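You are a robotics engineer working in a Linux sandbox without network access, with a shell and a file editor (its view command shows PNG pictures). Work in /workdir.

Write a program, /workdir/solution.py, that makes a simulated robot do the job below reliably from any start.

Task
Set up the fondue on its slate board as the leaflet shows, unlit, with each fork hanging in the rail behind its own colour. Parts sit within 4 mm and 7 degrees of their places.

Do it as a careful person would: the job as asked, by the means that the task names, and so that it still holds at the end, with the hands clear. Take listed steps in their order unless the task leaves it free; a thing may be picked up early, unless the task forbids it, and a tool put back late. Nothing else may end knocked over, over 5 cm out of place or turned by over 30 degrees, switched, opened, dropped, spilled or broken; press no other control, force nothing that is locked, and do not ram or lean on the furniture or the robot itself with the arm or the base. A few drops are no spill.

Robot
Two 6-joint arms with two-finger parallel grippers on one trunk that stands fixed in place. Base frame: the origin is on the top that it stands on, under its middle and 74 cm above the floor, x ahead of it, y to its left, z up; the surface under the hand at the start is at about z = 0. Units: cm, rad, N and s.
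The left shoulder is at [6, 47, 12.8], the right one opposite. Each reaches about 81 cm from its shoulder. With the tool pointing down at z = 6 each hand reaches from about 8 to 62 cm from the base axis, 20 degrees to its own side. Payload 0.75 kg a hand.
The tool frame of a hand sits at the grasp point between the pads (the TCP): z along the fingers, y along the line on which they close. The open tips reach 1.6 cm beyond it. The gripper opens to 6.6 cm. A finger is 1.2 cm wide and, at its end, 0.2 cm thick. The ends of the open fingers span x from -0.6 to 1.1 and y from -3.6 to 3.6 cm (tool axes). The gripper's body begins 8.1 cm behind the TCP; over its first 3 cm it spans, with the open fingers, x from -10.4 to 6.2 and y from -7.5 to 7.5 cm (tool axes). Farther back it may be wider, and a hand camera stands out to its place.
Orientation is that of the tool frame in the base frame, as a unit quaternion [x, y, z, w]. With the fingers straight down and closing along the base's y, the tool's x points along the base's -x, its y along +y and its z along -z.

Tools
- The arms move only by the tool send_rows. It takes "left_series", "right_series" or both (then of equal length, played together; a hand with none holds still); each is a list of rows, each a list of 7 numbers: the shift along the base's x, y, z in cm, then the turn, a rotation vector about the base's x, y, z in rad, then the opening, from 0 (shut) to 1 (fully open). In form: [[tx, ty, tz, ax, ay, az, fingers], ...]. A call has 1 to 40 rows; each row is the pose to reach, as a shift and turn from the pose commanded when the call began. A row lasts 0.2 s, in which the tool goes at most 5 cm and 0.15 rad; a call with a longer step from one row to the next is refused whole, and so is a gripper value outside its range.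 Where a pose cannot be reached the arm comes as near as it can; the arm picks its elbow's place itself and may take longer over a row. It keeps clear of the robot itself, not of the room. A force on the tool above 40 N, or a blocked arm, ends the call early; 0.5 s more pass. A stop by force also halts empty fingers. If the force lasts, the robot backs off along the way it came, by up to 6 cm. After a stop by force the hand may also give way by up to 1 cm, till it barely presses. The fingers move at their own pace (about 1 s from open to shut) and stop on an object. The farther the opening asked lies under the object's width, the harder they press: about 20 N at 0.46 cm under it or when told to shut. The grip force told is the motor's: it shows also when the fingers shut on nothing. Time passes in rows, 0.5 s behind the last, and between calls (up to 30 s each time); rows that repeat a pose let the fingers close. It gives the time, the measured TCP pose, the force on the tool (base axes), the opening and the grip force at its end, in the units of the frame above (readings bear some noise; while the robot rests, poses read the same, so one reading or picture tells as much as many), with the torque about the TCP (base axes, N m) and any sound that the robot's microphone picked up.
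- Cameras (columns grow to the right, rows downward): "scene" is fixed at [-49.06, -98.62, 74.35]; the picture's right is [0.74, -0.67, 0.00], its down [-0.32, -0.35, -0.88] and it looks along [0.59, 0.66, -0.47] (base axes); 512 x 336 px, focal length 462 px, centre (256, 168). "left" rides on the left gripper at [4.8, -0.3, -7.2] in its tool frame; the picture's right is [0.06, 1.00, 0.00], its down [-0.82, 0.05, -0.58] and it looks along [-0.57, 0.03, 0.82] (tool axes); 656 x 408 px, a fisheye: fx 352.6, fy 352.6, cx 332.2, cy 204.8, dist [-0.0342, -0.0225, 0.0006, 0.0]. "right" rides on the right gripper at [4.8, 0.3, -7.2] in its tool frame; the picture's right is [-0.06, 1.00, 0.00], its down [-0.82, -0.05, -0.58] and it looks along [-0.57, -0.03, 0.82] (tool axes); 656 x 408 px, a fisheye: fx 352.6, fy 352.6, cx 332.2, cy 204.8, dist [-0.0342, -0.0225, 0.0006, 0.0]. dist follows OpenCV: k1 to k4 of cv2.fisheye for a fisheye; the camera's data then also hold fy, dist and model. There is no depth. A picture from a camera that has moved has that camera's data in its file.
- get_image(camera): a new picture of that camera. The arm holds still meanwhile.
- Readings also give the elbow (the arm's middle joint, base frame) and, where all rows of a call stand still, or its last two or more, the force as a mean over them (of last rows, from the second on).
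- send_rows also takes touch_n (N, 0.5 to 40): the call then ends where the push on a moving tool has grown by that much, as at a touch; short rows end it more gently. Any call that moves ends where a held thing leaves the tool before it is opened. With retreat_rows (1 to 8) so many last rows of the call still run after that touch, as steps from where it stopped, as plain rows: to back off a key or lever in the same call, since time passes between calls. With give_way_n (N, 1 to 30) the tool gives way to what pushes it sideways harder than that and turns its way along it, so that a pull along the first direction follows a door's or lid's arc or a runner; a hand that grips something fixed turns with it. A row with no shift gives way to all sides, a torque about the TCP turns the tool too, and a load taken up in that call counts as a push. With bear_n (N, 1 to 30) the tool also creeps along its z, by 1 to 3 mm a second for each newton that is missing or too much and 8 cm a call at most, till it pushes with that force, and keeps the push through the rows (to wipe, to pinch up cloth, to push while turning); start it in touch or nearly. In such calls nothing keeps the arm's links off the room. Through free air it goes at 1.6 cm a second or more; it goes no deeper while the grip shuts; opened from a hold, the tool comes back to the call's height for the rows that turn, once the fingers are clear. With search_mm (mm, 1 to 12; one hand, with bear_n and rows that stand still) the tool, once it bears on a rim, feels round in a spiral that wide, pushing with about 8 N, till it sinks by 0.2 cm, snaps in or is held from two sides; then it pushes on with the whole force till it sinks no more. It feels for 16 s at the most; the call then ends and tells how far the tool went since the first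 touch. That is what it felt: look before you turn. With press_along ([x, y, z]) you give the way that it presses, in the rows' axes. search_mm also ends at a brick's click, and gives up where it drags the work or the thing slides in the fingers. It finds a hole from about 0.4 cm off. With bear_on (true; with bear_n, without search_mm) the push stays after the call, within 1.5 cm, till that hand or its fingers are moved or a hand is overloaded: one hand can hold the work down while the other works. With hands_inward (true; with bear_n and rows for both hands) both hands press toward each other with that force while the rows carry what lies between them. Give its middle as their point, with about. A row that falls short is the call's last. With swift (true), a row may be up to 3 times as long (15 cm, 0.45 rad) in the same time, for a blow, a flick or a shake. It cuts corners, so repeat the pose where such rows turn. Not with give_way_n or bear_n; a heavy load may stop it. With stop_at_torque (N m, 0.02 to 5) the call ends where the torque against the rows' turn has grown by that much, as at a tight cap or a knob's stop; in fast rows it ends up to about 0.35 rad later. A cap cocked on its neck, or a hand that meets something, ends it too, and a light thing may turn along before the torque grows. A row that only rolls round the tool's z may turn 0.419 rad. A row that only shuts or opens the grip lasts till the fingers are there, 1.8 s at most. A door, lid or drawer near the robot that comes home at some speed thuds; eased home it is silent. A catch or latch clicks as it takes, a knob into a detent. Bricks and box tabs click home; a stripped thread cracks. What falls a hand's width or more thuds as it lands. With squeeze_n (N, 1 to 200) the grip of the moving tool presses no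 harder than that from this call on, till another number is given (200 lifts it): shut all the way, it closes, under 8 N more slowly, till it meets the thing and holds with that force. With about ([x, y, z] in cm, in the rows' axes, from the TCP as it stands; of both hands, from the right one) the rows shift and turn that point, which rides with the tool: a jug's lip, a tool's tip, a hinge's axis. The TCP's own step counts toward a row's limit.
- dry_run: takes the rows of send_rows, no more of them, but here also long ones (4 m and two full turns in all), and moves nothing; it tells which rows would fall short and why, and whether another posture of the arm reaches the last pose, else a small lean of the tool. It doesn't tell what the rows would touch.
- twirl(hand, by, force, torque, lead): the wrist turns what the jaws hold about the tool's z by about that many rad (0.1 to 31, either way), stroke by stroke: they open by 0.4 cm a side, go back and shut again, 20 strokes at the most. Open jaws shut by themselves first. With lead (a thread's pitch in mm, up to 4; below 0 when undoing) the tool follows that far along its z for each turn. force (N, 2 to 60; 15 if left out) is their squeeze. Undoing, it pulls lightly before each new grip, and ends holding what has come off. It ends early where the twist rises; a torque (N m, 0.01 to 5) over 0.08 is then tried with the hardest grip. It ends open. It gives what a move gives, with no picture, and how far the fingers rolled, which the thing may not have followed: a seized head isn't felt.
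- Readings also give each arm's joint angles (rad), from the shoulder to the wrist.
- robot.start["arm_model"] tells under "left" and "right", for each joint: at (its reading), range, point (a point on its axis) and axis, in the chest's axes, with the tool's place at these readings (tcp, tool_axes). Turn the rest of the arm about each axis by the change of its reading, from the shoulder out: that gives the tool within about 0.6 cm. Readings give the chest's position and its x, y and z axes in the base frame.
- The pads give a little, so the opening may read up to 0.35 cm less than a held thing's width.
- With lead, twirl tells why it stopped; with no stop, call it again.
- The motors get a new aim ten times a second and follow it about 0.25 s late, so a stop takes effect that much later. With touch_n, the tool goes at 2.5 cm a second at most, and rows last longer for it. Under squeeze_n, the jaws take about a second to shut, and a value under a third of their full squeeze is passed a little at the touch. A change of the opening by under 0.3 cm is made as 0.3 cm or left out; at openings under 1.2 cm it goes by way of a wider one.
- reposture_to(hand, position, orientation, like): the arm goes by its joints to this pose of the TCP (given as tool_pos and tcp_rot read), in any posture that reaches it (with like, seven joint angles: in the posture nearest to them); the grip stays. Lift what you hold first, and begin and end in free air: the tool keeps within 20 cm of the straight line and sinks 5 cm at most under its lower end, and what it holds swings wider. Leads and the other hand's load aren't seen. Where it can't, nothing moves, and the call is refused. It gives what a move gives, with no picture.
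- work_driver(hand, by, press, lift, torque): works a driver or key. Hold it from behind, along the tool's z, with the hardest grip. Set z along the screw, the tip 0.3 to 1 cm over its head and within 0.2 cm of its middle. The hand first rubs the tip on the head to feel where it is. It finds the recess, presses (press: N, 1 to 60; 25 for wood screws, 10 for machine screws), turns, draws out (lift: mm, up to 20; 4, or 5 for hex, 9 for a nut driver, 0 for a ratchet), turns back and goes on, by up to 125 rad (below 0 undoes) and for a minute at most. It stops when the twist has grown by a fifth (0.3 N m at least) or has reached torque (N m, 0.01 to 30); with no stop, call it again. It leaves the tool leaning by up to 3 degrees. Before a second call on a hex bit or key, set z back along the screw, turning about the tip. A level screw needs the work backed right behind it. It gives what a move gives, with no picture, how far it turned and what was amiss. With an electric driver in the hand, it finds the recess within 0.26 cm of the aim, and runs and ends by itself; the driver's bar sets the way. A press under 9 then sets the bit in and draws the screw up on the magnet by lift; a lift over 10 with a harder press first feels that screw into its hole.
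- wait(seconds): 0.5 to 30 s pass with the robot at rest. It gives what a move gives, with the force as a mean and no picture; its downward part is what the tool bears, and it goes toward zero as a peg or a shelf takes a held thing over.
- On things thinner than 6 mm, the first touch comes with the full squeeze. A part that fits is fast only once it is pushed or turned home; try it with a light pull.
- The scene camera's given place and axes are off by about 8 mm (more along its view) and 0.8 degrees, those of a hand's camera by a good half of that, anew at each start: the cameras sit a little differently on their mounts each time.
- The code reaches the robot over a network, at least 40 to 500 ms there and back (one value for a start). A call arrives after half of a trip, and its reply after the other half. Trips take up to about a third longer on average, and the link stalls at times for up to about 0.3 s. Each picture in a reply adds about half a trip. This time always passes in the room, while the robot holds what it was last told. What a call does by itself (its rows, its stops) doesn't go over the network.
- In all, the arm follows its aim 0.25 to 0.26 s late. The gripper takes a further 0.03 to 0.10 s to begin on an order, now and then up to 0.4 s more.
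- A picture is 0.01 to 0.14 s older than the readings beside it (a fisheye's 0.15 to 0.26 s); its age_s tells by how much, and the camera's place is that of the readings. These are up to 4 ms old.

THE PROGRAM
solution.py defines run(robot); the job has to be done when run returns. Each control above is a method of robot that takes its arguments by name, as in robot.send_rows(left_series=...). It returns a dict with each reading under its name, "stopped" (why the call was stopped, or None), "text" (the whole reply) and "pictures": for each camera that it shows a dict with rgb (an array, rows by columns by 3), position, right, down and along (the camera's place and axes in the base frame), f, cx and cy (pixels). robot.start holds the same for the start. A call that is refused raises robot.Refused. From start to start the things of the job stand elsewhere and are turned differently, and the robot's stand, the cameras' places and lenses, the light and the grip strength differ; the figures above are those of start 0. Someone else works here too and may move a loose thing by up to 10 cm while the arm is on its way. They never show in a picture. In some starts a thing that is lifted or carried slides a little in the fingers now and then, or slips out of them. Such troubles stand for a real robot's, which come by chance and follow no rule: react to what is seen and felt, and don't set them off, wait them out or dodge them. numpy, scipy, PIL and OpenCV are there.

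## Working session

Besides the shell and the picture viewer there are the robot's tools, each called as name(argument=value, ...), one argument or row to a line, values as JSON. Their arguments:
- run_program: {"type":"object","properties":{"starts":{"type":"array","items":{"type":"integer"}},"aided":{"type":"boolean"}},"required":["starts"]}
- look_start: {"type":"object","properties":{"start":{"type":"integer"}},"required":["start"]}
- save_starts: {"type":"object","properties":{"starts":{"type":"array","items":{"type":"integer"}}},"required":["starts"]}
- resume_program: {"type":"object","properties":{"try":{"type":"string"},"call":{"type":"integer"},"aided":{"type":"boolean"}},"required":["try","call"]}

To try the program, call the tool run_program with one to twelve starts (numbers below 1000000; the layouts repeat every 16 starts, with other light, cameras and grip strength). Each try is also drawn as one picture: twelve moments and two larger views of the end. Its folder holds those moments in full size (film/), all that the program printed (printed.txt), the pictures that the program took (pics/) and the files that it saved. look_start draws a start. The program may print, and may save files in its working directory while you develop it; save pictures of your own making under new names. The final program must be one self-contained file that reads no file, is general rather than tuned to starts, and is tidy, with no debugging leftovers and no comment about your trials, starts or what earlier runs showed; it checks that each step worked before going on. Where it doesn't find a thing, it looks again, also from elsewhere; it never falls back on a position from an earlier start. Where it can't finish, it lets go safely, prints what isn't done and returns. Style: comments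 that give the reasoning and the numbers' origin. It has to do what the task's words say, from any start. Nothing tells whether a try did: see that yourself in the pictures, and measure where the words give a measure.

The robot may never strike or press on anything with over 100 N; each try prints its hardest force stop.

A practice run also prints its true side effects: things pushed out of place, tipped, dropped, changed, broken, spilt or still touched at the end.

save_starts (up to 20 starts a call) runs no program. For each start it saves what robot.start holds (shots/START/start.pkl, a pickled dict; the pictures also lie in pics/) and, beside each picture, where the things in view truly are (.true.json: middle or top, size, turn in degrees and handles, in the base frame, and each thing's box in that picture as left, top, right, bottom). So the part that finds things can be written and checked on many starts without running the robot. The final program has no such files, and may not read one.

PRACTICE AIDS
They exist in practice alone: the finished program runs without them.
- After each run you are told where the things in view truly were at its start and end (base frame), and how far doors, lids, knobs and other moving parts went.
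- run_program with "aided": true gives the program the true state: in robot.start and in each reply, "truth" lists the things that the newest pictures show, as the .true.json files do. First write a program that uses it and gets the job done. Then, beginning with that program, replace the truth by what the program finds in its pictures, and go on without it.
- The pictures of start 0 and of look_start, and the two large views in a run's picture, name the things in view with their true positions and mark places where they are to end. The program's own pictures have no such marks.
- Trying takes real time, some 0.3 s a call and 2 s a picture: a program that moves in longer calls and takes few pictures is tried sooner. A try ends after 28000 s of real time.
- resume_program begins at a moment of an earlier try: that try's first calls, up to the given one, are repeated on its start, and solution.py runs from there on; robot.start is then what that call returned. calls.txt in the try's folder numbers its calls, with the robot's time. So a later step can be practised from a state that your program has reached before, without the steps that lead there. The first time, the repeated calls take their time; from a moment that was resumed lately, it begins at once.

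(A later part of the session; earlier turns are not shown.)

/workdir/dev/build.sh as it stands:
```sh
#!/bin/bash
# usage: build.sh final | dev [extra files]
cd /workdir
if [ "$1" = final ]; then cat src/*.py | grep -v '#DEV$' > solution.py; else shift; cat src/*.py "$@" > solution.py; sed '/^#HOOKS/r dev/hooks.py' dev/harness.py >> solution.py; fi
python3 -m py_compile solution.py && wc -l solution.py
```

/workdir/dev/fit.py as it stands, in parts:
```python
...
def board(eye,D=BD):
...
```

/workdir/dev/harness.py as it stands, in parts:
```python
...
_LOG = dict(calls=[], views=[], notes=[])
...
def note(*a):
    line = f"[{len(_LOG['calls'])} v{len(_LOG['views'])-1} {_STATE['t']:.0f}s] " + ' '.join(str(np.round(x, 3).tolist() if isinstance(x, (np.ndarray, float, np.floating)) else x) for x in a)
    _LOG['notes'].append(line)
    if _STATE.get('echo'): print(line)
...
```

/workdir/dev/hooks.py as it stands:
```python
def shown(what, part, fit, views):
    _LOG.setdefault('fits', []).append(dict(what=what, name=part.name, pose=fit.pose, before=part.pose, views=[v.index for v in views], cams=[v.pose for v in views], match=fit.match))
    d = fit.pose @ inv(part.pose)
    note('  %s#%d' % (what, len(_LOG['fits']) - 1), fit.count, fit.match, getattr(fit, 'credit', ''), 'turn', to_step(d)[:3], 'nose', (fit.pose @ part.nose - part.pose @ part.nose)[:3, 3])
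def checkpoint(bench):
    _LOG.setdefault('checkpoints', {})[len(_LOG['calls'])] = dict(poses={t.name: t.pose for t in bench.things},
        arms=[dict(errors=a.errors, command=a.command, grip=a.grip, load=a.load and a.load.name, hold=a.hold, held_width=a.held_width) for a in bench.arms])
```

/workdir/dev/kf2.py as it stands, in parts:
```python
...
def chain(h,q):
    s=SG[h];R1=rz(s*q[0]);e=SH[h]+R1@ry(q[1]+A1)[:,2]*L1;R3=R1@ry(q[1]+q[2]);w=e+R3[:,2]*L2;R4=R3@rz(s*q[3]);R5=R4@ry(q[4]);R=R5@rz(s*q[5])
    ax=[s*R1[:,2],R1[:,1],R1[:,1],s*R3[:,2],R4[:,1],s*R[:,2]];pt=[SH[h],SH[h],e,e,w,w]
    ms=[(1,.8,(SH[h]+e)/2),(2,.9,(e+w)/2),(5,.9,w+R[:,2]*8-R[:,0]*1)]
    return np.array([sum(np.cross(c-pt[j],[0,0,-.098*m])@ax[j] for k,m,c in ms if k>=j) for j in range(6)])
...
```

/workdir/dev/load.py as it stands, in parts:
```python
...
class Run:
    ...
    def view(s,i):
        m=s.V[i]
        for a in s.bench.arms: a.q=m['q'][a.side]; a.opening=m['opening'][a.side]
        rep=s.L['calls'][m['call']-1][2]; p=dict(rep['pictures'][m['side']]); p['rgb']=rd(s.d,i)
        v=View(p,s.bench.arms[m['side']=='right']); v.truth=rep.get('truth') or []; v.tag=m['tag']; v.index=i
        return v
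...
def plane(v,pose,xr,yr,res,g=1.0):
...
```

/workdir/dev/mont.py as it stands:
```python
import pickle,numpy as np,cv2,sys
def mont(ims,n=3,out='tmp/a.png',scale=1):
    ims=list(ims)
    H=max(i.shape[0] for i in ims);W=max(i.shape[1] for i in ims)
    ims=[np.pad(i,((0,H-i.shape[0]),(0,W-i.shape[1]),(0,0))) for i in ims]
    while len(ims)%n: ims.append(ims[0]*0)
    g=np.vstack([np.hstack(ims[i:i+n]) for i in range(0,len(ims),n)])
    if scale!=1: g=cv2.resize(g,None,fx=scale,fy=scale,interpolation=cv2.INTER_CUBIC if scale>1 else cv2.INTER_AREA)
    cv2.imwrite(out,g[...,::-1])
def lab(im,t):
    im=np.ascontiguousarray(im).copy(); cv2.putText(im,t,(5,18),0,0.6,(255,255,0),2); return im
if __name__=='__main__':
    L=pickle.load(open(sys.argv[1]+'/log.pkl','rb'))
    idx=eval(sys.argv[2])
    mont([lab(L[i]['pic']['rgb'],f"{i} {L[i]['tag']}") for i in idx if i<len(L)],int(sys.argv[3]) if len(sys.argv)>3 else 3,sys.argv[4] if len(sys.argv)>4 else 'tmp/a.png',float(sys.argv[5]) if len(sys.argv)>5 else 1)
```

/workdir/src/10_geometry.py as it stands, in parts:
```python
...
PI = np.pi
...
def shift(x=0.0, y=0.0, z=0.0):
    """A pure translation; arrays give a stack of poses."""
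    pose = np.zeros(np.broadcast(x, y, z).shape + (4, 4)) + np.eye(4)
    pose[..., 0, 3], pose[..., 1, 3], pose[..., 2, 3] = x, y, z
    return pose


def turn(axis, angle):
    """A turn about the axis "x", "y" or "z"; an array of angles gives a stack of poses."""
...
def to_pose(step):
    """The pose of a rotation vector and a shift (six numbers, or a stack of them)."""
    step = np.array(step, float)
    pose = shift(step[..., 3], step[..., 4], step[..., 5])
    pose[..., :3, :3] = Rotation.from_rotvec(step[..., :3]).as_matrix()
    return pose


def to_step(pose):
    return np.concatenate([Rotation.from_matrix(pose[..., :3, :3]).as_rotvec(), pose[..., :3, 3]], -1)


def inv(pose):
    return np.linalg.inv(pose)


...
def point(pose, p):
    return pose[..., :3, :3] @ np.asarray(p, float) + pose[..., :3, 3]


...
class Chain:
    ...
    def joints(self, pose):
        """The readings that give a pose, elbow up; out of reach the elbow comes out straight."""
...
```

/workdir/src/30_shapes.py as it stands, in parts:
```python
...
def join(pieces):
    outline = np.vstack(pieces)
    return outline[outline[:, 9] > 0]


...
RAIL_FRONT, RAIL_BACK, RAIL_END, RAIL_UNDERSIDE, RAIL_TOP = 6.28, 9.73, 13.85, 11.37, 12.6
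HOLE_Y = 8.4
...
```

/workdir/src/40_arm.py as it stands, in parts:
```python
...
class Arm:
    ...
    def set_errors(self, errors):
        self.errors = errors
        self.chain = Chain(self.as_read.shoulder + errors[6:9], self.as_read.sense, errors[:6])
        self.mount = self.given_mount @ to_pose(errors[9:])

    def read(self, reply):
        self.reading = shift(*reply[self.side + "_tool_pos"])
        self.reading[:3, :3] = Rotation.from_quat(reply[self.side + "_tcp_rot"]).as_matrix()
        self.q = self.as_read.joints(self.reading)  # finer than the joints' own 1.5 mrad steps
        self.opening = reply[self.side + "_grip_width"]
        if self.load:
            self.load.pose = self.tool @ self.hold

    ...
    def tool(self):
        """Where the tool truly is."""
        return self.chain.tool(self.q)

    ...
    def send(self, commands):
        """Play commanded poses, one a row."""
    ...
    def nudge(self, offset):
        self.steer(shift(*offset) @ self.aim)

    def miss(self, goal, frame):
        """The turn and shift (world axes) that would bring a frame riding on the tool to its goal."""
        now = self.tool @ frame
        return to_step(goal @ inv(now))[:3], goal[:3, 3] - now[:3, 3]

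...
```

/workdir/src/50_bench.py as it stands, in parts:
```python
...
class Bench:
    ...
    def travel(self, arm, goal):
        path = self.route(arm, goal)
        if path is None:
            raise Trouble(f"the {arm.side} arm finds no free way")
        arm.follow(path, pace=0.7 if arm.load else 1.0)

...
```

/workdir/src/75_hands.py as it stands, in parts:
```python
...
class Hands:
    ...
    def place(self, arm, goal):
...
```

View /workdir/tmp/a.png

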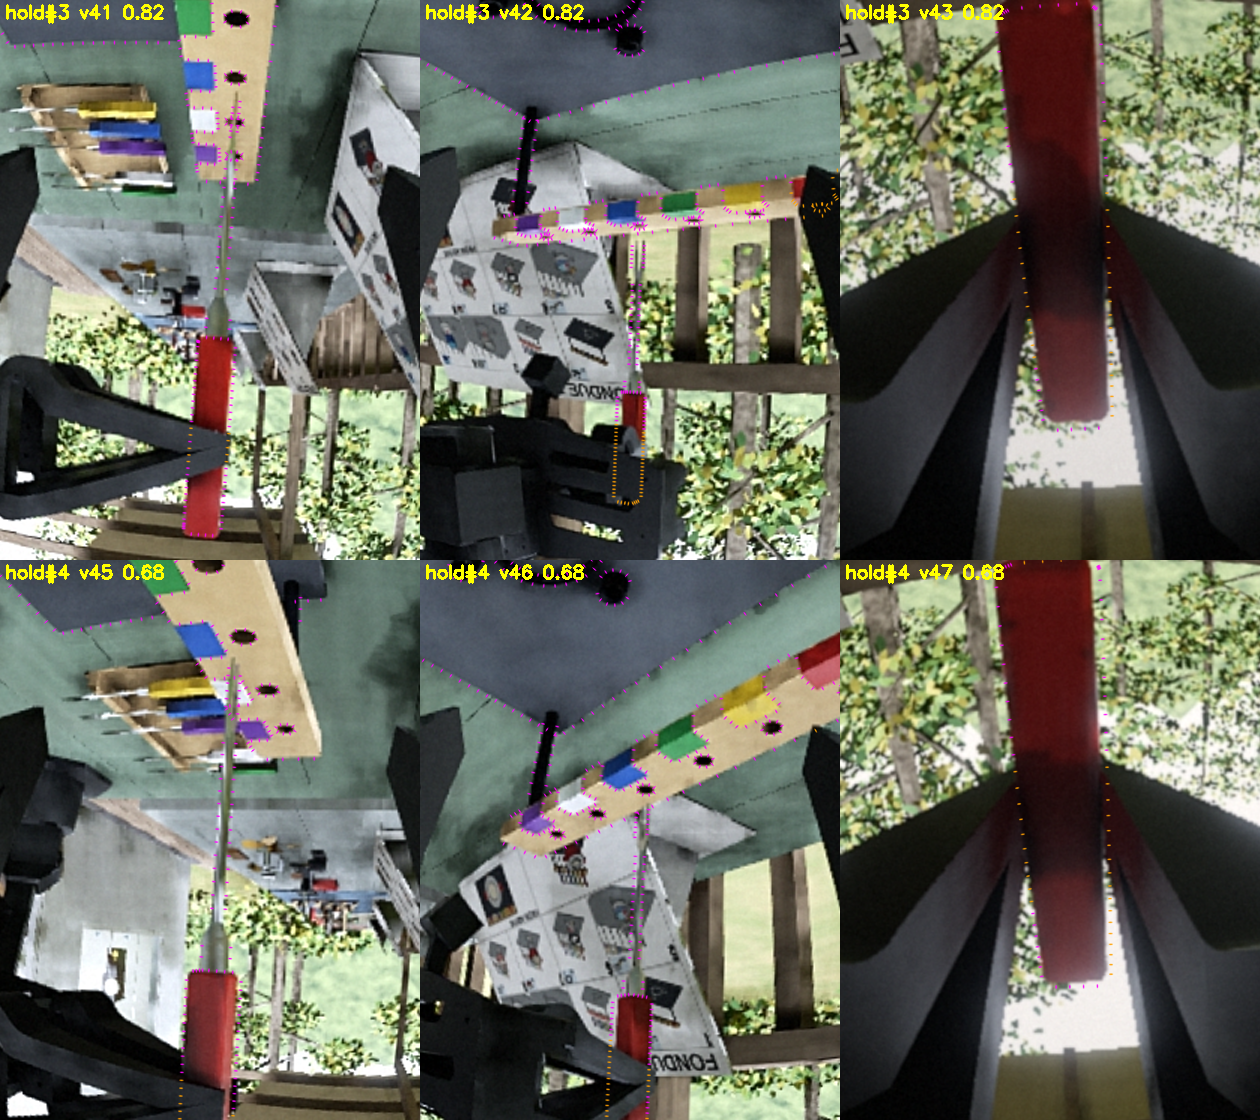

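```bash
cd /workdir && export OMP_NUM_THREADS=1 && cat > dev/jt.py <<'EOF'
exec(open('/workdir/dev/load.py').read())
def joint_log(R,side):
    a=R.bench.arms[side=='right']; a.read(R.L['start']); cmd=a.reading.copy(); out={}
    for i,(n,kw,r) in enumerate(R.L['calls']):
        if n=='send_rows' and side+'_series' in kw and isinstance(r,dict):
            row=np.array(kw[side+'_series'][-1]); c=to_pose([*row[3:6],0,0,0])@cmd; c[:3,3]=cmd[:3,3]+row[:3]; cmd=c
            a.read(r); out[i]=(a.as_read.joints(cmd),a.q.copy(),len(kw[side+'_series']),np.array(r[side+'_wrist_force']))
    return out
if __name__=='__main__':
    R=Run(sys.argv[1]); J=joint_log(R,sys.argv[2]); last=None
    f=lambda v:' '.join(f'{x*1000:6.1f}' for x in v)
    for i,(c,q,n,F) in J.items():
        if int(sys.argv[3])<=i<=int(sys.argv[4]): print(i,n,'dq',f(q-last),'| e',f(c-q))
        last=q
EOF
python3 dev/jt.py runs/010_start0 right 205 256
```

```text
205 1 dq   -0.2   -0.5   -0.2  -13.2    3.6   16.9 | e    0.6   -0.9  -20.4    5.0   19.0   -2.7
206 1 dq    1.5    3.1    0.2   -3.1   20.0    7.0 | e    3.3    7.7  -24.5    6.0   15.0   -2.6
207 1 dq    4.9    9.0   -1.3    0.2    3.9   10.1 | e    2.4    8.9  -27.1    3.6   15.5   -6.3
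208 1 dq   -0.2    1.7   -0.6   -0.5   -0.2    1.1 | e    1.3    7.7  -27.4    4.1   14.4   -7.7
209 1 dq    0.1    0.7    0.2   -0.4    0.1    0.9 | e    0.0    6.3  -26.9    4.3   13.2   -8.6
210 1 dq   -0.2    0.2   -0.4    0.1   -0.2   -0.2 | e   -1.0    5.0  -25.5    4.0   12.2   -8.4
211 1 dq   -0.1   -0.4    0.7   -0.2   -0.1    0.3 | e   -2.1    4.0  -24.8    4.0   11.2   -8.6
212 1 dq   -2.2    0.7   -1.3    0.2   -0.7   -2.2 | e   -0.9    2.2  -22.7    3.8   10.8   -6.7
213 1 dq    0.0    0.0    0.0    0.0    0.0    0.0 | e    0.3    2.5  -24.2    4.5   11.9   -8.2
214 1 dq    0.0    0.0    0.0    0.0    0.0    0.0 | e    1.6    2.7  -25.7    5.3   13.0   -9.7
215 1 dq    0.2   -0.2    0.4   -0.1    0.2    0.2 | e    2.6    3.1  -27.6    6.2   13.9  -11.4
216 1 dq    0.0    0.0    0.0    0.0    0.0    0.0 | e    3.7    3.5  -29.4    7.0   14.9  -13.0
217 1 dq    2.9    0.9   -2.7    1.7    5.8   -1.9 | e    1.6    5.9  -21.1    1.5   10.0   -3.7
218 1 dq   -0.2    4.2   -1.1   -1.5   -0.2    0.6 | e    1.0    4.9  -14.1   -1.2    8.2    3.2
219 1 dq    0.5    4.5    0.1   -5.0    0.6    9.3 | e   -0.2    2.3   -6.1   -0.9    6.1    3.7
220 1 dq    0.2    0.0   10.6  -11.2   -0.5   13.0 | e   -1.3    1.9   -5.2    6.2    5.1   -0.0
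221 1 dq   -0.1   -1.6    8.2  -11.6   -3.0    9.4 | e   -2.0    3.9   -4.5   17.2    7.2   -2.9
224 4 dq   -0.6   -0.4  -45.5   45.3   -9.1  -92.9 | e   -1.5  -15.1  -25.1   10.7    9.1   -3.5
225 1 dq   -0.1   -0.3    0.0    0.8    0.1   20.7 | e   -2.3  -19.8  -15.5    3.2   12.1    3.1
226 1 dq   -2.3   -1.4   10.6   -1.3   -1.8   10.1 | e   -2.4  -23.6  -19.5    3.5   11.7   -5.2
227 1 dq   -0.2    0.4   -4.6    2.1    3.3  -13.0 | e   -3.2  -28.1  -23.8    7.2    6.4   -6.4
228 1 dq   -1.4  -10.4   -2.4    0.1   -1.0    5.3 | e   -0.8  -22.5  -20.4    1.5    9.0   -2.5
235 1 dq   -0.4   -1.8    5.4   -8.3   -2.7    6.8 | e   -0.4  -20.7  -25.8    9.8   11.7   -9.2
237 1 dq   -3.8  -22.7   63.1  -22.1  -34.9   39.8 | e   -1.5  -25.8  -15.3    4.3    6.7   -7.6
238 1 dq   -1.5   -6.1   14.4  -13.2  -11.5    4.2 | e   -2.5  -29.6   -9.4    6.3    2.4   -5.4
239 1 dq   -2.2   -5.7    7.9   -0.4   -5.2    1.7 | e   -0.1  -25.3  -13.5    5.5    8.0   -4.5
240 1 dq    0.4    0.7   -1.6    0.8    1.7    0.3 | e    0.7  -24.2  -13.4    4.8    7.6   -4.6
241 1 dq    0.0    0.0    0.0    0.0    0.0    0.0 | e    1.7  -22.9  -14.0    4.7    8.7   -4.0
242 1 dq    0.0    0.0    0.0    0.0    0.0    0.0 | e    2.8  -21.5  -14.7    4.5    9.7   -3.3
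243 1 dq   -0.3   -1.2    1.5   -0.5   -1.7    1.8 | e    4.0  -18.9  -16.9    4.8   12.5   -4.5
244 1 dq    0.4    1.6   -1.3   -3.0    2.2    3.2 | e    4.4  -19.7  -15.1    7.3   11.3   -6.3
245 1 dq    0.3   -0.7    1.5   -0.7   -1.2    2.5 | e    5.2  -19.2  -10.5    5.1   14.2   -2.3
246 1 dq    1.4    1.1    1.8   -1.0    2.8    1.8 | e    4.3  -22.1   -7.1    4.5   12.2   -0.3
247 1 dq    0.4   -0.0    0.1    0.1    0.4    0.0 | e    3.4  -23.1   -4.5    3.5   11.6    1.5
248 1 dq   -0.1    0.5    4.4    0.5   -0.5    1.2 | e    2.7  -24.6   -6.2    1.9   11.5    2.3
249 1 dq    0.3   -1.3    8.3   -7.1   -0.8   13.7 | e    1.3  -21.1   -6.6    3.1   10.0   -1.3
250 1 dq   -0.4   -0.9    8.5   -4.4   -1.8    7.2 | e    0.5  -17.4   -9.0    3.4    9.9   -2.0
251 1 dq    0.6    1.3    2.3   -4.6    2.5    6.9 | e   -1.3  -14.4   -7.8    4.6    6.6   -3.1
252 1 dq   -1.4   -0.1   10.5   -5.8   -1.0    6.1 | e   -1.2  -10.3  -15.0    8.3    6.0   -5.2
253 1 dq   -0.8   -0.7    0.6   -0.1   -0.9    2.7 | e   -0.9   -3.3  -16.2    7.5    6.4   -3.5
256 4 dq   -1.2    0.2  -53.8   42.5  -13.1  -90.8 | e    0.3  -23.8  -27.6   10.4    9.8   -9.1
```

```bash
cd /workdir && export OMP_NUM_THREADS=1 && cat > dev/resume.py <<'EOF'
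# usage: resume.py RUN [CALL]  -> tmp/resume.py (defines resumed(robot) and a run that goes on with the work)
import pickle,sys,base64
L=pickle.load(open(sys.argv[1]+'/log.pkl','rb'))
if len(sys.argv)<3:
    print({k:[a['load'] for a in c['arms'] if a['load']] for k,c in L['checkpoints'].items()}); sys.exit()
blob=base64.b64encode(pickle.dumps((L['start'],L['checkpoints'][int(sys.argv[2])]))).decode()
open('/workdir/tmp/resume.py','w').write(f'''
def resumed(robot):
    import base64
    start, c = _pickle.loads(base64.b64decode("{blob}"))
    now = robot.start; robot.start = start; _LOG['start'] = start
    bench = Bench(robot); bench.unexplored = []
    T = {{t.name: t for t in bench.things}}
    for n, p in c['poses'].items(): T[n].pose = p; T[n].lost = p is None
    for a, s in zip(bench.arms, c['arms']):
        a.set_errors(s['errors']); a.command, a.grip, a.hold, a.held_width = s['command'], s['grip'], s['hold'], s['held_width']
        a.load = T.get(s['load']); a.read(now if 'left_tool_pos' in now else robot.wait(seconds=0.5))
    _LOG['errors'] = {{a.side: a.errors.copy() for a in bench.arms}}; _LOG['board'] = bench.board.pose
    return bench
''')
EOF
python3 dev/resume.py runs/010_start0; sed -n 132,137p runs/010_start0/calls.txt | cut -c1-150; python3 dev/resume.py runs/010_start0 134
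cat > dev/x_micro.py <<'EOF'
def run(robot):
    bench = resumed(robot); arm = bench.arms[1]; part = arm.load
    goal = bench.board.pose @ shift(2, HOLE_Y, RAIL_TOP) @ turn('z', PI)
    over = lambda h: shift(z=10 + h) @ goal @ part.nose
    frame = arm.hold @ part.nose
    bench.travel(arm, arm.chain.joints(over(8) @ inv(frame)))
    target = over(6)
    f = lambda v: ' '.join(f'{x*1000:6.1f}' for x in v)
    def say(t): note(t, (-arm.miss(target, frame)[1] * 10).round(1), 'e', f(arm.as_read.joints(arm.command) - arm.q), round(arm.lag, 2))
    say('arrive')
    for _ in range(3): arm.send([arm.command] * 3); say('still')
    W = np.array([0.008, 0.04, 0.028, 0.01, 0.012, 0.01])
    def peck(aim, n):
        q = arm.chain.joints(aim); up = arm.chain.joints(shift(z=1.0) @ aim)
        back = up + np.sign(up - q) * W
        arm.send(arm.as_read.tool(np.vstack([back, back, np.linspace(up, q, n)])))
    aim = arm.aim
    for k in range(4):
        twist, offset = arm.miss(target, frame); pivot = (aim @ frame)[:3, 3]
        aim = to_pose([*twist, *pivot + offset]) @ shift(*-pivot) @ aim
        peck(aim, 4); say('conv')
    note('dq per cm', f(arm.chain.joints(shift(z=-1) @ aim) - arm.chain.joints(aim)), arm.q)
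    for k in range(3): peck(aim, 4); say('same')
    arm.send([arm.command] * 5); say('still')
    for k in range(1, 7): peck(shift(y=0.03 * k) @ aim, 4); say('y+.3')
    peck(aim, 8); say('slow')
    for k in range(8): arm.nudge((0, 0, -0.2)); say('down2')
    for k in range(4): peck(shift(z=-0.4 * k) @ aim, 4); say('peckdown4')
    peck(aim, 4); say('again')
    for k in range(4): arm.nudge((0, 0, -0.4)); say('down4')
EOF
dev/build.sh dev tmp/resume.py dev/x_micro.py
```

```text
{118: [], 134: ['red fork'], 268: [], 350: ['yellow fork'], 478: [], 535: ['green fork'], 690: [], 771: ['blue fork'], 911: [], 968: ['white fork'], 1065: [], 1092: ['white fork'], 1218: [], 1246: ['purple fork'], 1313: [], 1334: ['burner holder']}
132 197.8 s send_rows
133 199.2 s send_rows
134 199.9 s send_rows
135 204.6 s send_rows
136 206.5 s send_rows
137 207.3 s send_rows
1728 solution.py
```

resume_program(
  try="010_start0",
  call=134,
  aided=true,
)

```text
start 0: the program ran to its end; ended at 254 s after 37 calls; force stops 0; side effects: fd fork red is still touched; picture: runs/011_start0/film.png
truly, at the start (base frame, cm): fondue board middle [41.3, 3.6, 6.3], turned -89.0 degrees; burner holder middle [13.3, 4.3, 1.1], turned -38.0 degrees; fuel tin middle [25.7, 3.4, 1.6], turned 113.0 degrees; flame regulator middle [22.5, -9.7, 0.9], turned -116.0 degrees; pot stand middle [36.6, 27.4, 3.5], turned -95.0 degrees; fondue pot middle [54.8, 33.8, 3.6], turned -109.0 degrees; splash guard middle [27.8, 49.7, 1.1], turned 148.0 degrees; fondue fork middle [34.3, -33.7, 1.8], turned -89.0 degrees; fondue fork middle [34.0, -21.1, 1.8], turned -89.0 degrees; fondue fork middle [34.5, -42.1, 1.8], turned -89.0 degrees; fondue fork middle [34.1, -25.3, 1.8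], turned -89.0 degrees; fondue fork middle [34.4, -37.9, 1.8], turned -89.0 degrees; fondue fork middle [34.2, -29.5, 1.8], turned -89.0 degrees; fork rest middle [35.6, -31.5, 0.8], turned -89.0 degrees
truly, at the end (base frame, cm): fondue board middle [41.3, 3.6, 6.3], turned -89.0 degrees; burner holder middle [13.3, 4.3, 1.1], turned -38.0 degrees; fuel tin middle [25.7, 3.4, 1.6], turned 113.0 degrees; flame regulator middle [22.5, -9.7, 0.9], turned -116.0 degrees; pot stand middle [36.6, 27.4, 3.5], turned -95.0 degrees; fondue pot middle [54.8, 33.8, 3.6], turned -109.0 degrees; splash guard middle [27.8, 49.7, 1.1], turned 148.0 degrees; fondue fork middle [49.8, 1.9, 26.1], turned -88.0 degrees; fondue fork middle [34.0, -21.1, 1.8], turned -89.0 degrees; fondue fork middle [34.5, -42.1, 1.8], turned -89.0 degrees; fondue fork middle [34.1, -25.3, 1.8], turned -89.0 degrees; fondue fork middle [34.4, -37.9, 1.8], turned -89.0 degrees; fondue fork middle [34.2, -29.5, 1.8], turned -89.0 degrees
```

```bash
cd /workdir && cut -d' ' -f4- $(ls -d runs/011*)/notes.txt
```

```text
arrive [-1.6, -1.5, 13.3] e    0.1    2.6  -19.5   -3.9    4.1    2.0 -0.66
still [-1.3, -0.6, 14.0] e    0.1    3.4  -20.2   -1.3    8.8   -0.2 -0.58
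still [-1.3, -0.6, 14.0] e    0.1    3.4  -20.2   -1.3    8.8   -0.2 -0.58
still [-1.3, -0.6, 14.0] e    0.1    3.4  -20.2   -1.3    8.8   -0.2 -0.58
conv [1.3, 2.0, -14.6] e    0.1  -25.3  -12.6    1.6   11.4    3.4 -2.03
conv [-0.0, 1.1, -1.3] e    0.1  -26.3  -14.0    0.3   11.8   -1.5 -2.15
conv [0.2, -0.6, 0.8] e    0.3  -25.8  -12.6    0.1   10.1    0.9 -2.07
conv [0.5, -0.3, 0.0] e    0.4  -25.6  -15.3    5.5   10.7   -1.6 -2.07
dq per cm    0.0   -1.4   35.8  -17.9    0.2   38.8 [1.073, 0.649, 0.913, -1.439, 1.083, 1.552]
same [-0.2, 0.7, -0.8] e   -0.0  -25.3  -16.7    2.8   11.9   -5.5 -2.15
same [-0.0, 0.5, 0.2] e    0.6  -25.8  -11.3   -1.4   13.1    2.4 -2.04
same [0.3, 0.7, -0.5] e    0.5  -29.3   -7.5   -1.6   12.8    5.6 -2.11
still [-0.0, 0.3, -0.3] e    0.4  -26.8  -11.2   -0.9   12.8    4.2 -2.09
y+.3 [0.4, 0.4, 1.0] e    1.0  -23.9  -13.9    2.0   15.0    1.7 -1.96
y+.3 [0.1, 0.2, 3.1] e    0.8  -21.8  -10.9   -0.6   12.6    5.8 -1.76
y+.3 [0.4, 0.8, -0.6] e    1.1  -25.7  -15.3    2.3   11.0   -3.0 -2.13
y+.3 [0.9, 1.0, -0.2] e    1.6  -26.0  -14.4    3.5   12.6   -1.6 -2.09
y+.3 [0.6, 1.3, 0.4] e    1.8  -23.9  -15.2    1.1   12.7   -2.1 -2.04
y+.3 [0.7, 1.0, -0.5] e    2.1  -23.2  -19.3    2.9   13.1   -3.1 -2.13
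slow [-0.2, 0.8, 0.5] e    0.7  -25.5   -9.9   -4.1   14.4    3.8 -2.01
down2 [-0.6, 0.9, -1.6] e    0.6  -24.9  -10.3   -5.6   15.1    4.7 -2.02
down2 [-0.5, 0.8, -3.3] e    0.6  -23.7  -12.4   -3.5   16.3    3.0 -1.99
down2 [-0.8, -0.0, -4.7] e    0.5  -21.7  -14.1   -3.4   12.9    1.6 -1.94
down2 [-0.2, 0.3, -4.5] e    0.3  -24.2   -4.3   -4.0   10.1    5.4 -1.72
down2 [-0.2, 0.0, -7.7] e    0.7  -23.7   -9.1   -1.7   13.1    4.8 -1.84
down2 [-0.9, -0.2, -11.9] e    0.6  -21.3  -18.5   -1.1   14.8   -1.5 -2.05
down2 [-1.0, -0.7, -13.6] e    0.6  -20.5  -18.8   -1.2   14.1    0.3 -2.02
down2 [-1.2, -0.9, -16.5] e    0.3  -18.1  -27.0    3.6   15.3   -7.0 -2.11
peckdown4 [0.5, -0.2, 0.6] e    1.2  -21.7  -20.2    5.8   14.6   -5.2 -2.01
peckdown4 [0.6, 0.8, -4.9] e    0.7  -25.9  -17.8    7.0   13.4  -10.2 -2.16
peckdown4 [0.4, 1.2, -7.4] e    0.5  -26.6  -11.3    4.1   16.9   -0.7 -2.0
peckdown4 [-0.6, 1.2, -11.5] e    0.4  -23.6  -14.1   -0.5   16.0   -4.1 -2.01
again [-0.2, -1.0, 0.8] e    0.9  -19.7  -21.2    2.1   13.8    0.2 -1.99
down4 [-0.3, -0.7, -3.3] e    0.9  -19.8  -21.0    2.2   15.6    0.3 -1.99
down4 [-0.6, -0.7, -7.5] e    0.9  -18.4  -24.1    3.4   17.6   -1.6 -2.01
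down4 [0.5, -0.0, -6.2] e    0.5  -17.5  -15.3    9.7   12.9   -7.6 -1.5
down4 [-0.6, -1.3, -13.5] e    0.5  -16.9  -22.3    5.1   13.5   -4.0 -1.82
cpu 0.201
```

```bash
cd /workdir && export OMP_NUM_THREADS=1 && python3 - <<'EOF'
exec(open('/workdir/dev/load.py').read())
R=Run('runs/011_start0'); a=R.bench.arms[1]
f=lambda v,k=1000:' '.join(f'{x*k:6.1f}' for x in v)
q0=None
for i,(n,kw,r) in enumerate(R.L['calls'][6:28]):
    a.read(r); j=np.delete(r['right_joint angles'],2)
    if q0 is None: q0=j; p0=a.reading
    d=a.as_read.tool(j)
    print(i,'j',f(j-q0),'| q-j',f(a.q-j),'| rot',f(to_step(a.reading@inv(d))[:3]),'pos',f((a.reading-d)[:3,3],10))
print(r['text'])
EOF
```

```text
0 j    0.0    0.0    0.0    0.0    0.0    0.0 | q-j   -0.0   -0.8    2.6   -2.6   -0.6    1.9 | rot   -0.9   -1.5    0.4 pos   -0.0   -0.1   -0.0
1 j    0.0   -3.0    2.0   -4.0    2.0   -5.0 | q-j   -0.2   -1.6    2.2   -0.8   -1.0    1.8 | rot    1.0   -0.5    0.6 pos   -0.0   -0.2    0.3
2 j    0.0   -5.0    7.0   -9.0    0.0    0.0 | q-j   -0.1    0.4    1.8   -1.3   -1.0    1.9 | rot   -0.5   -0.2    0.6 pos    0.1    0.2   -0.7
3 j    0.0   -5.0    7.0   -6.0   -2.0    3.0 | q-j    0.4    0.0    3.2   -1.6   -0.2    2.8 | rot   -0.8    0.1    0.2 pos   -0.2    0.1   -1.0
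4 j    0.0   -3.0    4.0   -4.0   -4.0   -4.0 | q-j   -0.3   -1.5    0.7    0.6    0.6    1.9 | rot    2.7    0.2   -1.1 pos   -0.0   -0.5    0.5
5 j    0.0    0.0   -2.0    0.0   -4.0   -7.0 | q-j   -0.2   -1.0    3.0   -3.2    0.9    1.7 | rot   -1.7   -1.8   -1.3 pos    0.0   -0.5    0.0
6 j    0.0   -3.0    4.0   -2.0   -4.0   -5.0 | q-j   -0.1   -0.5    0.7   -1.9    0.9    1.1 | rot   -0.1   -1.5   -1.0 pos    0.0   -0.3    0.3
7 j    0.0   -3.0    2.0   -4.0   -4.0   -5.0 | q-j   -0.5   -2.0    3.0   -2.3   -1.0    2.5 | rot    0.6   -1.7    0.2 pos    0.1   -0.4    0.5
8 j    0.0   -5.0   -3.0   -2.0   -2.0  -11.0 | q-j    0.0   -0.7    2.5   -1.2   -0.4    3.1 | rot    1.0   -0.2    0.0 pos   -0.1   -0.1   -0.3
9 j    0.0   -1.0    4.0   -6.0   -2.0   -2.0 | q-j   -0.0    0.5   -2.5    0.5    1.5    1.8 | rot    3.5   -0.4   -1.7 pos    0.1   -0.2    0.5
10 j    0.0    0.0    0.0   -7.0   -2.0   -4.0 | q-j   -0.2    1.2   -1.8    0.8    0.1    1.2 | rot    2.0    0.4   -0.5 pos    0.2    0.1   -0.2
11 j    0.0    2.0   -7.0    0.0   -2.0   -9.0 | q-j   -0.3   -1.5    3.5   -3.2    0.3    5.5 | rot    2.1   -1.9   -1.3 pos    0.0   -0.5    0.1
12 j    0.0    4.0   -5.0   -4.0   -2.0   -4.0 | q-j   -0.3   -2.7    3.1   -0.5    0.1    0.4 | rot   -0.3   -0.2   -0.5 pos   -0.1   -0.7    0.5
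13 j    0.0   -5.0    2.0    3.0   -4.0   -7.0 | q-j   -0.4    0.2    1.4   -3.7   -0.7    3.5 | rot    0.4   -2.5   -0.2 pos    0.3   -0.1   -0.0
14 j    0.0   -5.0    9.0   -2.0   -5.0    2.0 | q-j   -0.2   -0.8    2.2   -0.8   -0.4    1.5 | rot   -0.2   -0.1    0.0 pos    0.0   -0.2   -0.2
15 j    0.0   -6.0   18.0   -7.0   -5.0   10.0 | q-j   -0.3   -1.4    2.6   -1.5   -1.6    3.0 | rot    1.3   -0.8    1.0 pos    0.0   -0.1    0.1
16 j    0.0   -8.0   26.0  -11.0   -2.0   19.0 | q-j   -0.1   -1.6    3.5   -1.2   -1.2    3.2 | rot    1.1   -0.2    0.7 pos   -0.1   -0.2   -0.1
17 j    0.0   -8.0   26.0  -14.0   -2.0   24.0 | q-j    0.1    0.6    0.7   -1.1    1.7    2.1 | rot    0.2   -0.3   -1.8 pos    0.0   -0.2   -0.5
18 j    0.0   -6.0   37.0  -20.0   -2.0   33.0 | q-j   -0.3   -2.0    1.4   -1.0   -1.2    1.2 | rot    1.4   -1.2    0.8 pos   -0.0   -0.2    0.9
19 j    0.0   -8.0   51.0  -25.0   -4.0   45.0 | q-j   -0.2   -2.5    3.6   -0.1   -0.8    3.2 | rot    2.2    0.4    0.1 pos   -0.1   -0.4    0.1
20 j    0.0  -10.0   61.0  -28.0   -4.0   54.0 | q-j   -0.3   -1.3    0.6   -0.4    0.0   -0.1 | rot    0.2   -0.6   -0.2 pos    0.0   -0.3    0.6
21 j    0.0  -13.0   75.0  -35.0   -5.0   66.0 | q-j    0.0   -0.6    1.4   -1.7   -0.1    2.7 | rot    1.1   -1.1   -0.1 pos   -0.0   -0.1    0.1
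t: 242.8
left_tool_pos: [26.18, 47.04, 30.34]
left_tcp_rot: [0.001, 1.0, -0.009, -0.001]
left_wrist_force: [5.4, -0.2, 6.1]
left_torque: [0.1, 0.29, 0.05]
left_grip_width: 6.6
left_grip_force: 0.1
left_joint angles: [-0.019, -0.483, 0.0, 1.778, 0.017, 1.848, -0.017]
left_elbow: [-2.7, 46.81, 42.09]
right_tool_pos: [50.99, -0.87, 29.48]
right_tcp_rot: [0.023, 0.747, 0.015, 0.665]
right_wrist_force: [9.1, 18.6, 0.7]
right_torque: [0.02, 0.13, -0.3]
right_grip_width: 1.09
right_grip_force: 19.6
right_joint angles: [1.073, 0.641, 0.0, 0.979, -1.464, 1.079, 1.616]
right_elbow: [16.8, -26.99, 33.3]
right joints allow a turn about the tool's z of: [1.396, -4.538]
chest position: [0.01, 0.02, 12.8]
chest axes: [[1.0, 0.0, 0.0], [0.0, 1.0, 0.0], [0.0, 0.0, 1.0]]
```

```bash
cd /workdir && python3 - <<'EOF'
import re
seq=[]
def flush():
    global seq
    if seq:
        k=next((i for i,s in enumerate(seq) if s[1]<9.88),None)
        print(seq[0][0],'min %.2f'%min(s[1] for s in seq), (seq[k-1][2],seq[k][2]) if k else '', [s[1] for s in seq[-5:]] if seq[-1][1]<9 else '')
    seq=[]
for l in open('runs/010_start0/notes.txt'):
    m=re.match(r'\[(\d+) .*lower (\S+) (\[.*?\])',l)
    if m: seq.append((int(m[1]),float(m[2]),m[3]))
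    else:
        flush()
        if 'MOVE' in l or 'TROUBLE' in l or 'placed' in l: print(l.strip()[:110])
EOF
export OMP_NUM_THREADS=1; python3 - <<'EOF'
exec(open('/workdir/dev/load.py').read())
R=Run('runs/010_start0'); ims=[]
for f in R.L['fits']:
    if f['what']=='hold' and 'fork' in f['name']:
        for i,c in zip(f['views'][:2],f['cams']):
            e=point(inv(f['pose']),c[:3,3])
            if abs(e[1])>1.2*abs(e[0]): ims.append((np.linalg.norm(e+(0,0,9)),i,c,f))
ims.sort(key=lambda x:x[0]); out=[]
for d,i,c,f in ims[:7]:
    v=R.view(i); v.place(c); out.append(lab(plane(v,f['pose']@turn('x',PI/2),(-1.5,1.5),(-11.5,1),0.018),str(i)))
mont(out,7)
EOF
```

```text
[118 v35 180s] MOVE red fork right 5.798 tilt 90.0 0.0 [2.0, 8.4, 12.6]
164 min 10.00  
187 min 9.82 ('[0.069, -0.142]', '[0.091, -0.142]') 
217 min 9.83 ('[-0.003, -0.138]', '[-0.043, -0.134]') 
249 min 9.65 ('[0.089, -0.046]', '[0.059, 0.107]') 
[268 v58 327s]   placed None
[332 v78 403s] MOVE yellow fork right 5.68 tilt 90.0 0.0 [2.0, 8.4, 12.6]
376 min 9.82 ('[0.009, 0.101]', '[-0.17, 0.161]') 
410 min 10.02  
436 min 9.78 ('[0.002, -0.084]', '[0.091, 0.045]') 
459 min 9.81 ('[-0.026, 0.002]', '[-0.025, 0.048]') 
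[478 v101 560s]   placed None
[517 v113 604s] TROUBLE neither hand can take the yellow fork to its place
[517 v113 604s] TROUBLE neither hand can take the yellow fork to its place
[517 v113 604s] MOVE green fork right 3.344 tilt 90.0 0.0 [-2.0, 8.4, 12.6]
570 min 6.38 ('[0.089, -0.021]', '[0.108, -0.026]') [8.754, 8.487, 7.971, 6.839, 6.376]
606 min 10.00  
635 min 6.05 ('[0.026, -0.032]', '[0.052, -0.039]') [8.565, 7.952, 7.416, 6.094, 6.047]
670 min 7.07  [8.693, 8.783, 8.491, 7.389, 7.068]
[690 v136 771s]   placed None
[754 v156 847s] MOVE blue fork right 2.76 tilt 90.0 0.0 [2.0, 8.4, 12.6]
808 min 9.77 ('[-0.018, 0.026]', '[-0.04, -0.055]') 
832 min 9.82 ('[-0.149, 0.048]', '[-0.168, 0.037]') 
859 min 9.79 ('[-0.13, 0.012]', '[-0.152, 0.065]') 
892 min 9.80 ('[0.055, -0.175]', '[-0.028, -0.163]') 
[911 v179 1001s]   placed None
[950 v191 1045s] TROUBLE neither hand can take the blue fork to its place
[950 v191 1045s] TROUBLE neither hand can take the blue fork to its place
[950 v191 1045s] MOVE white fork right 1.971 tilt 90.0 0.0 [6.0, 8.4, 12.6]
1001 min 10.57  
1031 min 0.94 ('[-0.055, -0.059]', '[-0.072, 0.074]') [1.221, 0.965, 0.959, 0.949, 0.936]
[1065 v206 1169s]   placed [-0.002, 0.006, -0.176, -0.139, -0.016, 0.179]
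[1065 v206 1169s] MOVE white fork right 2.062 tilt 80.0 0.0 [6.0, 8.4, 12.6]
1116 min 9.79 ('[0.086, -0.012]', '[0.019, -0.011]') 
1141 min 10.06  
1161 min 10.00  
1183 min 0.35 ('[0.015, -0.064]', '[0.002, -0.002]') [0.823, 0.494, 0.366, 0.362, 0.352]
[1218 v229 1327s]   placed [0.005, 0.003, -0.101, -0.026, -0.036, 0.95]
[1218 v229 1327s] MOVE white fork right 2.006 tilt 90.0 0.0 [6.0, 8.4, 12.6]
[1228 v231 1339s] TROUBLE the white fork has been moved
[1228 v231 1339s] MOVE purple fork right 3.248 tilt 90.0 0.0 [10.0, 8.4, 12.6]
1277 min 0.29 ('[0.017, -0.028]', '[0.085, 0.083]') [0.582, 0.46, 0.318, 0.318, 0.295]
[1313 v242 1427s]   placed [0.009, -0.003, 0.021, 0.039, 0.037, 0.151]
[1313 v242 1427s] MOVE burner holder left 1.417 tilt 0.0 0.0 [0.0, -2.2, 1.4]
1366 min 0.55  [0.889, 0.867, 0.825, 0.566, 0.553]
1383 min 0.51  [0.811, 0.787, 0.521, 0.521, 0.511]
1406 min 0.54  [0.821, 0.692, 0.659, 0.552, 0.542]
1424 min 0.56  [1.007, 0.789, 0.701, 0.7, 0.559]
[1430 v258 1531s] TROUBLE the left arm is at the end of its reach
```

View /workdir/tmp/a.png

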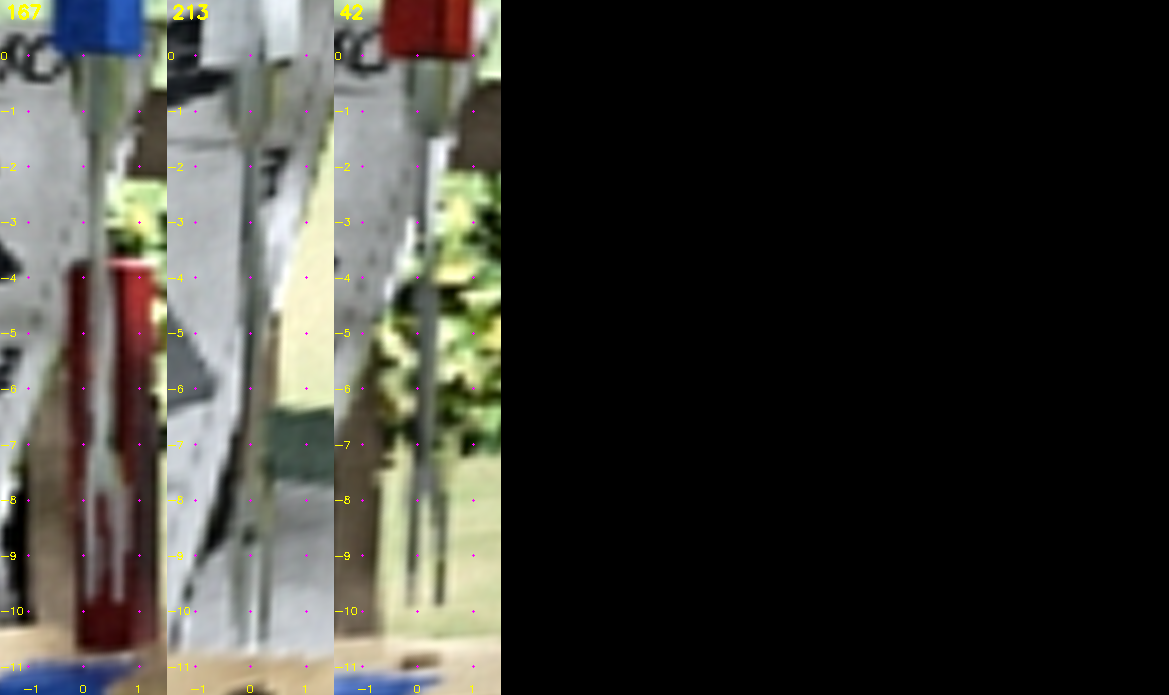

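```bash
cd /workdir && cat > dev/x_micro.py <<'EOF'
def run(robot):
    bench = resumed(robot); arm = bench.arms[1]; part = arm.load
    goal = bench.board.pose @ shift(2, HOLE_Y, RAIL_TOP) @ turn('z', PI)
    over = lambda h: shift(z=10 + h) @ goal @ part.nose
    frame = arm.hold @ part.nose
    q0 = arm.chain.joints(over(8) @ inv(frame))
    bench.travel(arm, q0); arm.send([arm.command] * 5)
    J = lambda: np.rint((np.delete(_LOG['calls'][-1][2]['right_joint angles'], 2) - q0) * 1000).astype(int)
    def series(name, qs, rows=1):
        out = []
        for q in qs:
            arm.send([arm.as_read.tool(q)] * rows); out.append(J())
        note(name + '\n' + '\n'.join(' '.join(f'{v:3d}' for v in r) for r in np.array(out).T))
    E = np.eye(6) / 1000
    series('still', [q0] * 6, 3)
    series('j1 0..12..-4', [q0 + E[0] * k for k in [*range(12), *range(12, -5, -1)]])
    series('j3 by 4', [q0 + E[2] * 4 * k for k in range(14)])
    series('j3 back by 4, 4 rows', [q0 + E[2] * 4 * k for k in range(13, -1, -1)], 4)
    series('j6 by 20', [q0 + E[5] * 20 * k for k in range(8)], 4)
EOF
dev/build.sh dev tmp/resume.py dev/x_micro.py
```

```text
1717 solution.py
```

resume_program(
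  try="010_start0",
  call=134,
  aided=true,
)

```text
start 0: the program ran to its end; ended at 277 s after 74 calls; force stops 0; side effects: fd fork red is still touched; picture: runs/012_start0/film.png
truly, at the start (base frame, cm): fondue board middle [41.3, 3.6, 6.3], turned -89.0 degrees; burner holder middle [13.3, 4.3, 1.1], turned -38.0 degrees; fuel tin middle [25.7, 3.4, 1.6], turned 113.0 degrees; flame regulator middle [22.5, -9.7, 0.9], turned -116.0 degrees; pot stand middle [36.6, 27.4, 3.5], turned -95.0 degrees; fondue pot middle [54.8, 33.8, 3.6], turned -109.0 degrees; splash guard middle [27.8, 49.7, 1.1], turned 148.0 degrees; fondue fork middle [34.3, -33.7, 1.8], turned -89.0 degrees; fondue fork middle [34.0, -21.1, 1.8], turned -89.0 degrees; fondue fork middle [34.5, -42.1, 1.8], turned -89.0 degrees; fondue fork middle [34.1, -25.3, 1.8], turned -89.0 degrees; fondue fork middle [34.4, -37.9, 1.8], turned -89.0 degrees; fondue fork middle [34.2, -29.5, 1.8], turned -89.0 degrees; fork rest middle [35.6, -31.5, 0.8], turned -89.0 degrees
truly, at the end (base frame, cm): fondue board middle [41.3, 3.6, 6.3], turned -89.0 degrees; burner holder middle [13.3, 4.3, 1.1], turned -38.0 degrees; fuel tin middle [25.7, 3.4, 1.6], turned 113.0 degrees; flame regulator middle [22.5, -9.7, 0.9], turned -116.0 degrees; pot stand middle [36.6, 27.4, 3.5], turned -95.0 degrees; fondue pot middle [54.8, 33.8, 3.6], turned -109.0 degrees; splash guard middle [27.8, 49.7, 1.1], turned 148.0 degrees; fondue fork middle [49.9, 3.0, 28.7], turned -87.0 degrees; fondue fork middle [34.0, -21.1, 1.8], turned -89.0 degrees; fondue fork middle [34.5, -42.1, 1.8], turned -89.0 degrees; fondue fork middle [34.1, -25.3, 1.8], turned -89.0 degrees;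 fondue fork middle [34.4, -37.9, 1.8], turned -89.0 degrees; fondue fork middle [34.2, -29.5, 1.8], turned -89.0 degrees
```

```bash
cd /workdir && cat $(ls -d runs/012*)/notes.txt
```

```text
[9 v-1 215s] still
 -1  -1  -1  -1  -1  -1
 -6  -6  -6  -6  -6  -6
 25  25  25  25  25  25
  4   4   4   4   4   4
-10 -10 -10 -10 -10 -10
  0   0   0   0   0   0
[38 v-1 236s] j1 0..12..-4
 -1  -1  -1   0   0   2   2   6   6   6   6   7   7   7   7   7   7   7   7   7   7   6   4   4   4   2   0  -3  -3
 -6  -6  -1   0   0   0   0   2   2   2   2   2   2   2   2   2   2   2   2   2   2   2   2   2   2   2   2   2   2
 25  25  18  13  13  13  13  11  18  20  22  22  22  22  22  22  22  22  31  24  18  18  18  18  18  17  17  18  17
  4   4   4   4   4   4   4   4  -4  -6  -6  -6  -6  -6  -6  -6  -6  -6  -8  -6  -4  -4  -4  -4  -4  -4  -4  -4  -4
-10 -10 -10 -10 -10 -10 -10  -8 -13 -13 -13 -13 -13 -13 -13 -13 -13 -15 -17 -12 -12 -12 -12 -12 -12 -12 -13 -15 -12
  0   0   0  -2  -2  -2  -2  -4   5   7   7   7   7   7   7   7   7   7  12   3   0  -2  -2  -2  -2  -2  -2  -2   0
[52 v-1 247s] j3 by 4
 -3  -3  -1  -1  -1  -1  -1  -1  -1  -1  -1  -1  -1  -1
  2   2   2   2   2   4   4   4   4   4   4   4   4   4
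 17  17  15  15  24  24  29  39  39  43  43  43  48  57
 -4  -6   4  -1  -6  -6  -4  -1  -3  -6   1   1   1  -3
-12 -12 -12 -12 -10 -10 -12 -10 -10 -10 -10  -8  -8  -8
  3   7  -6   0   7   3   5   1   1   8   0  -7  -4   5
[66 v-1 266s] j3 back by 4, 4 rows
 -1  -1  -1  -1  -1  -1  -1  -1  -1  -1  -1  -1  -1  -1
  4   4   4   4   4   4   4   4   4   4   4   2   2   2
 57  57  57  57  57  52  52  41  36  36  36  22  22  22
 -4  -4  -4  -4  -1  -1  -3  -3  -3  -3  -1  -1  -1  -4
 -8  -8  -8 -13 -13 -13 -13 -13 -13 -13 -13 -13 -13 -13
  5   5   0   0  -6  -6   0  -2  -6   0   1  -6  -6   3
[74 v-1 277s] j6 by 20
 -1  -1  -1  -1  -1  -1  -1  -1
  2   2   2   2   2   2   2   2
 22  22  22  22  22  22  20  20
 -4  -4  -6  -6  -6  -6  -6  -6
-13 -13 -13 -13 -13 -13 -13 -13
  3  22  45  62  85 101 122 139
[74 v-1 277s] cpu 0.286
```

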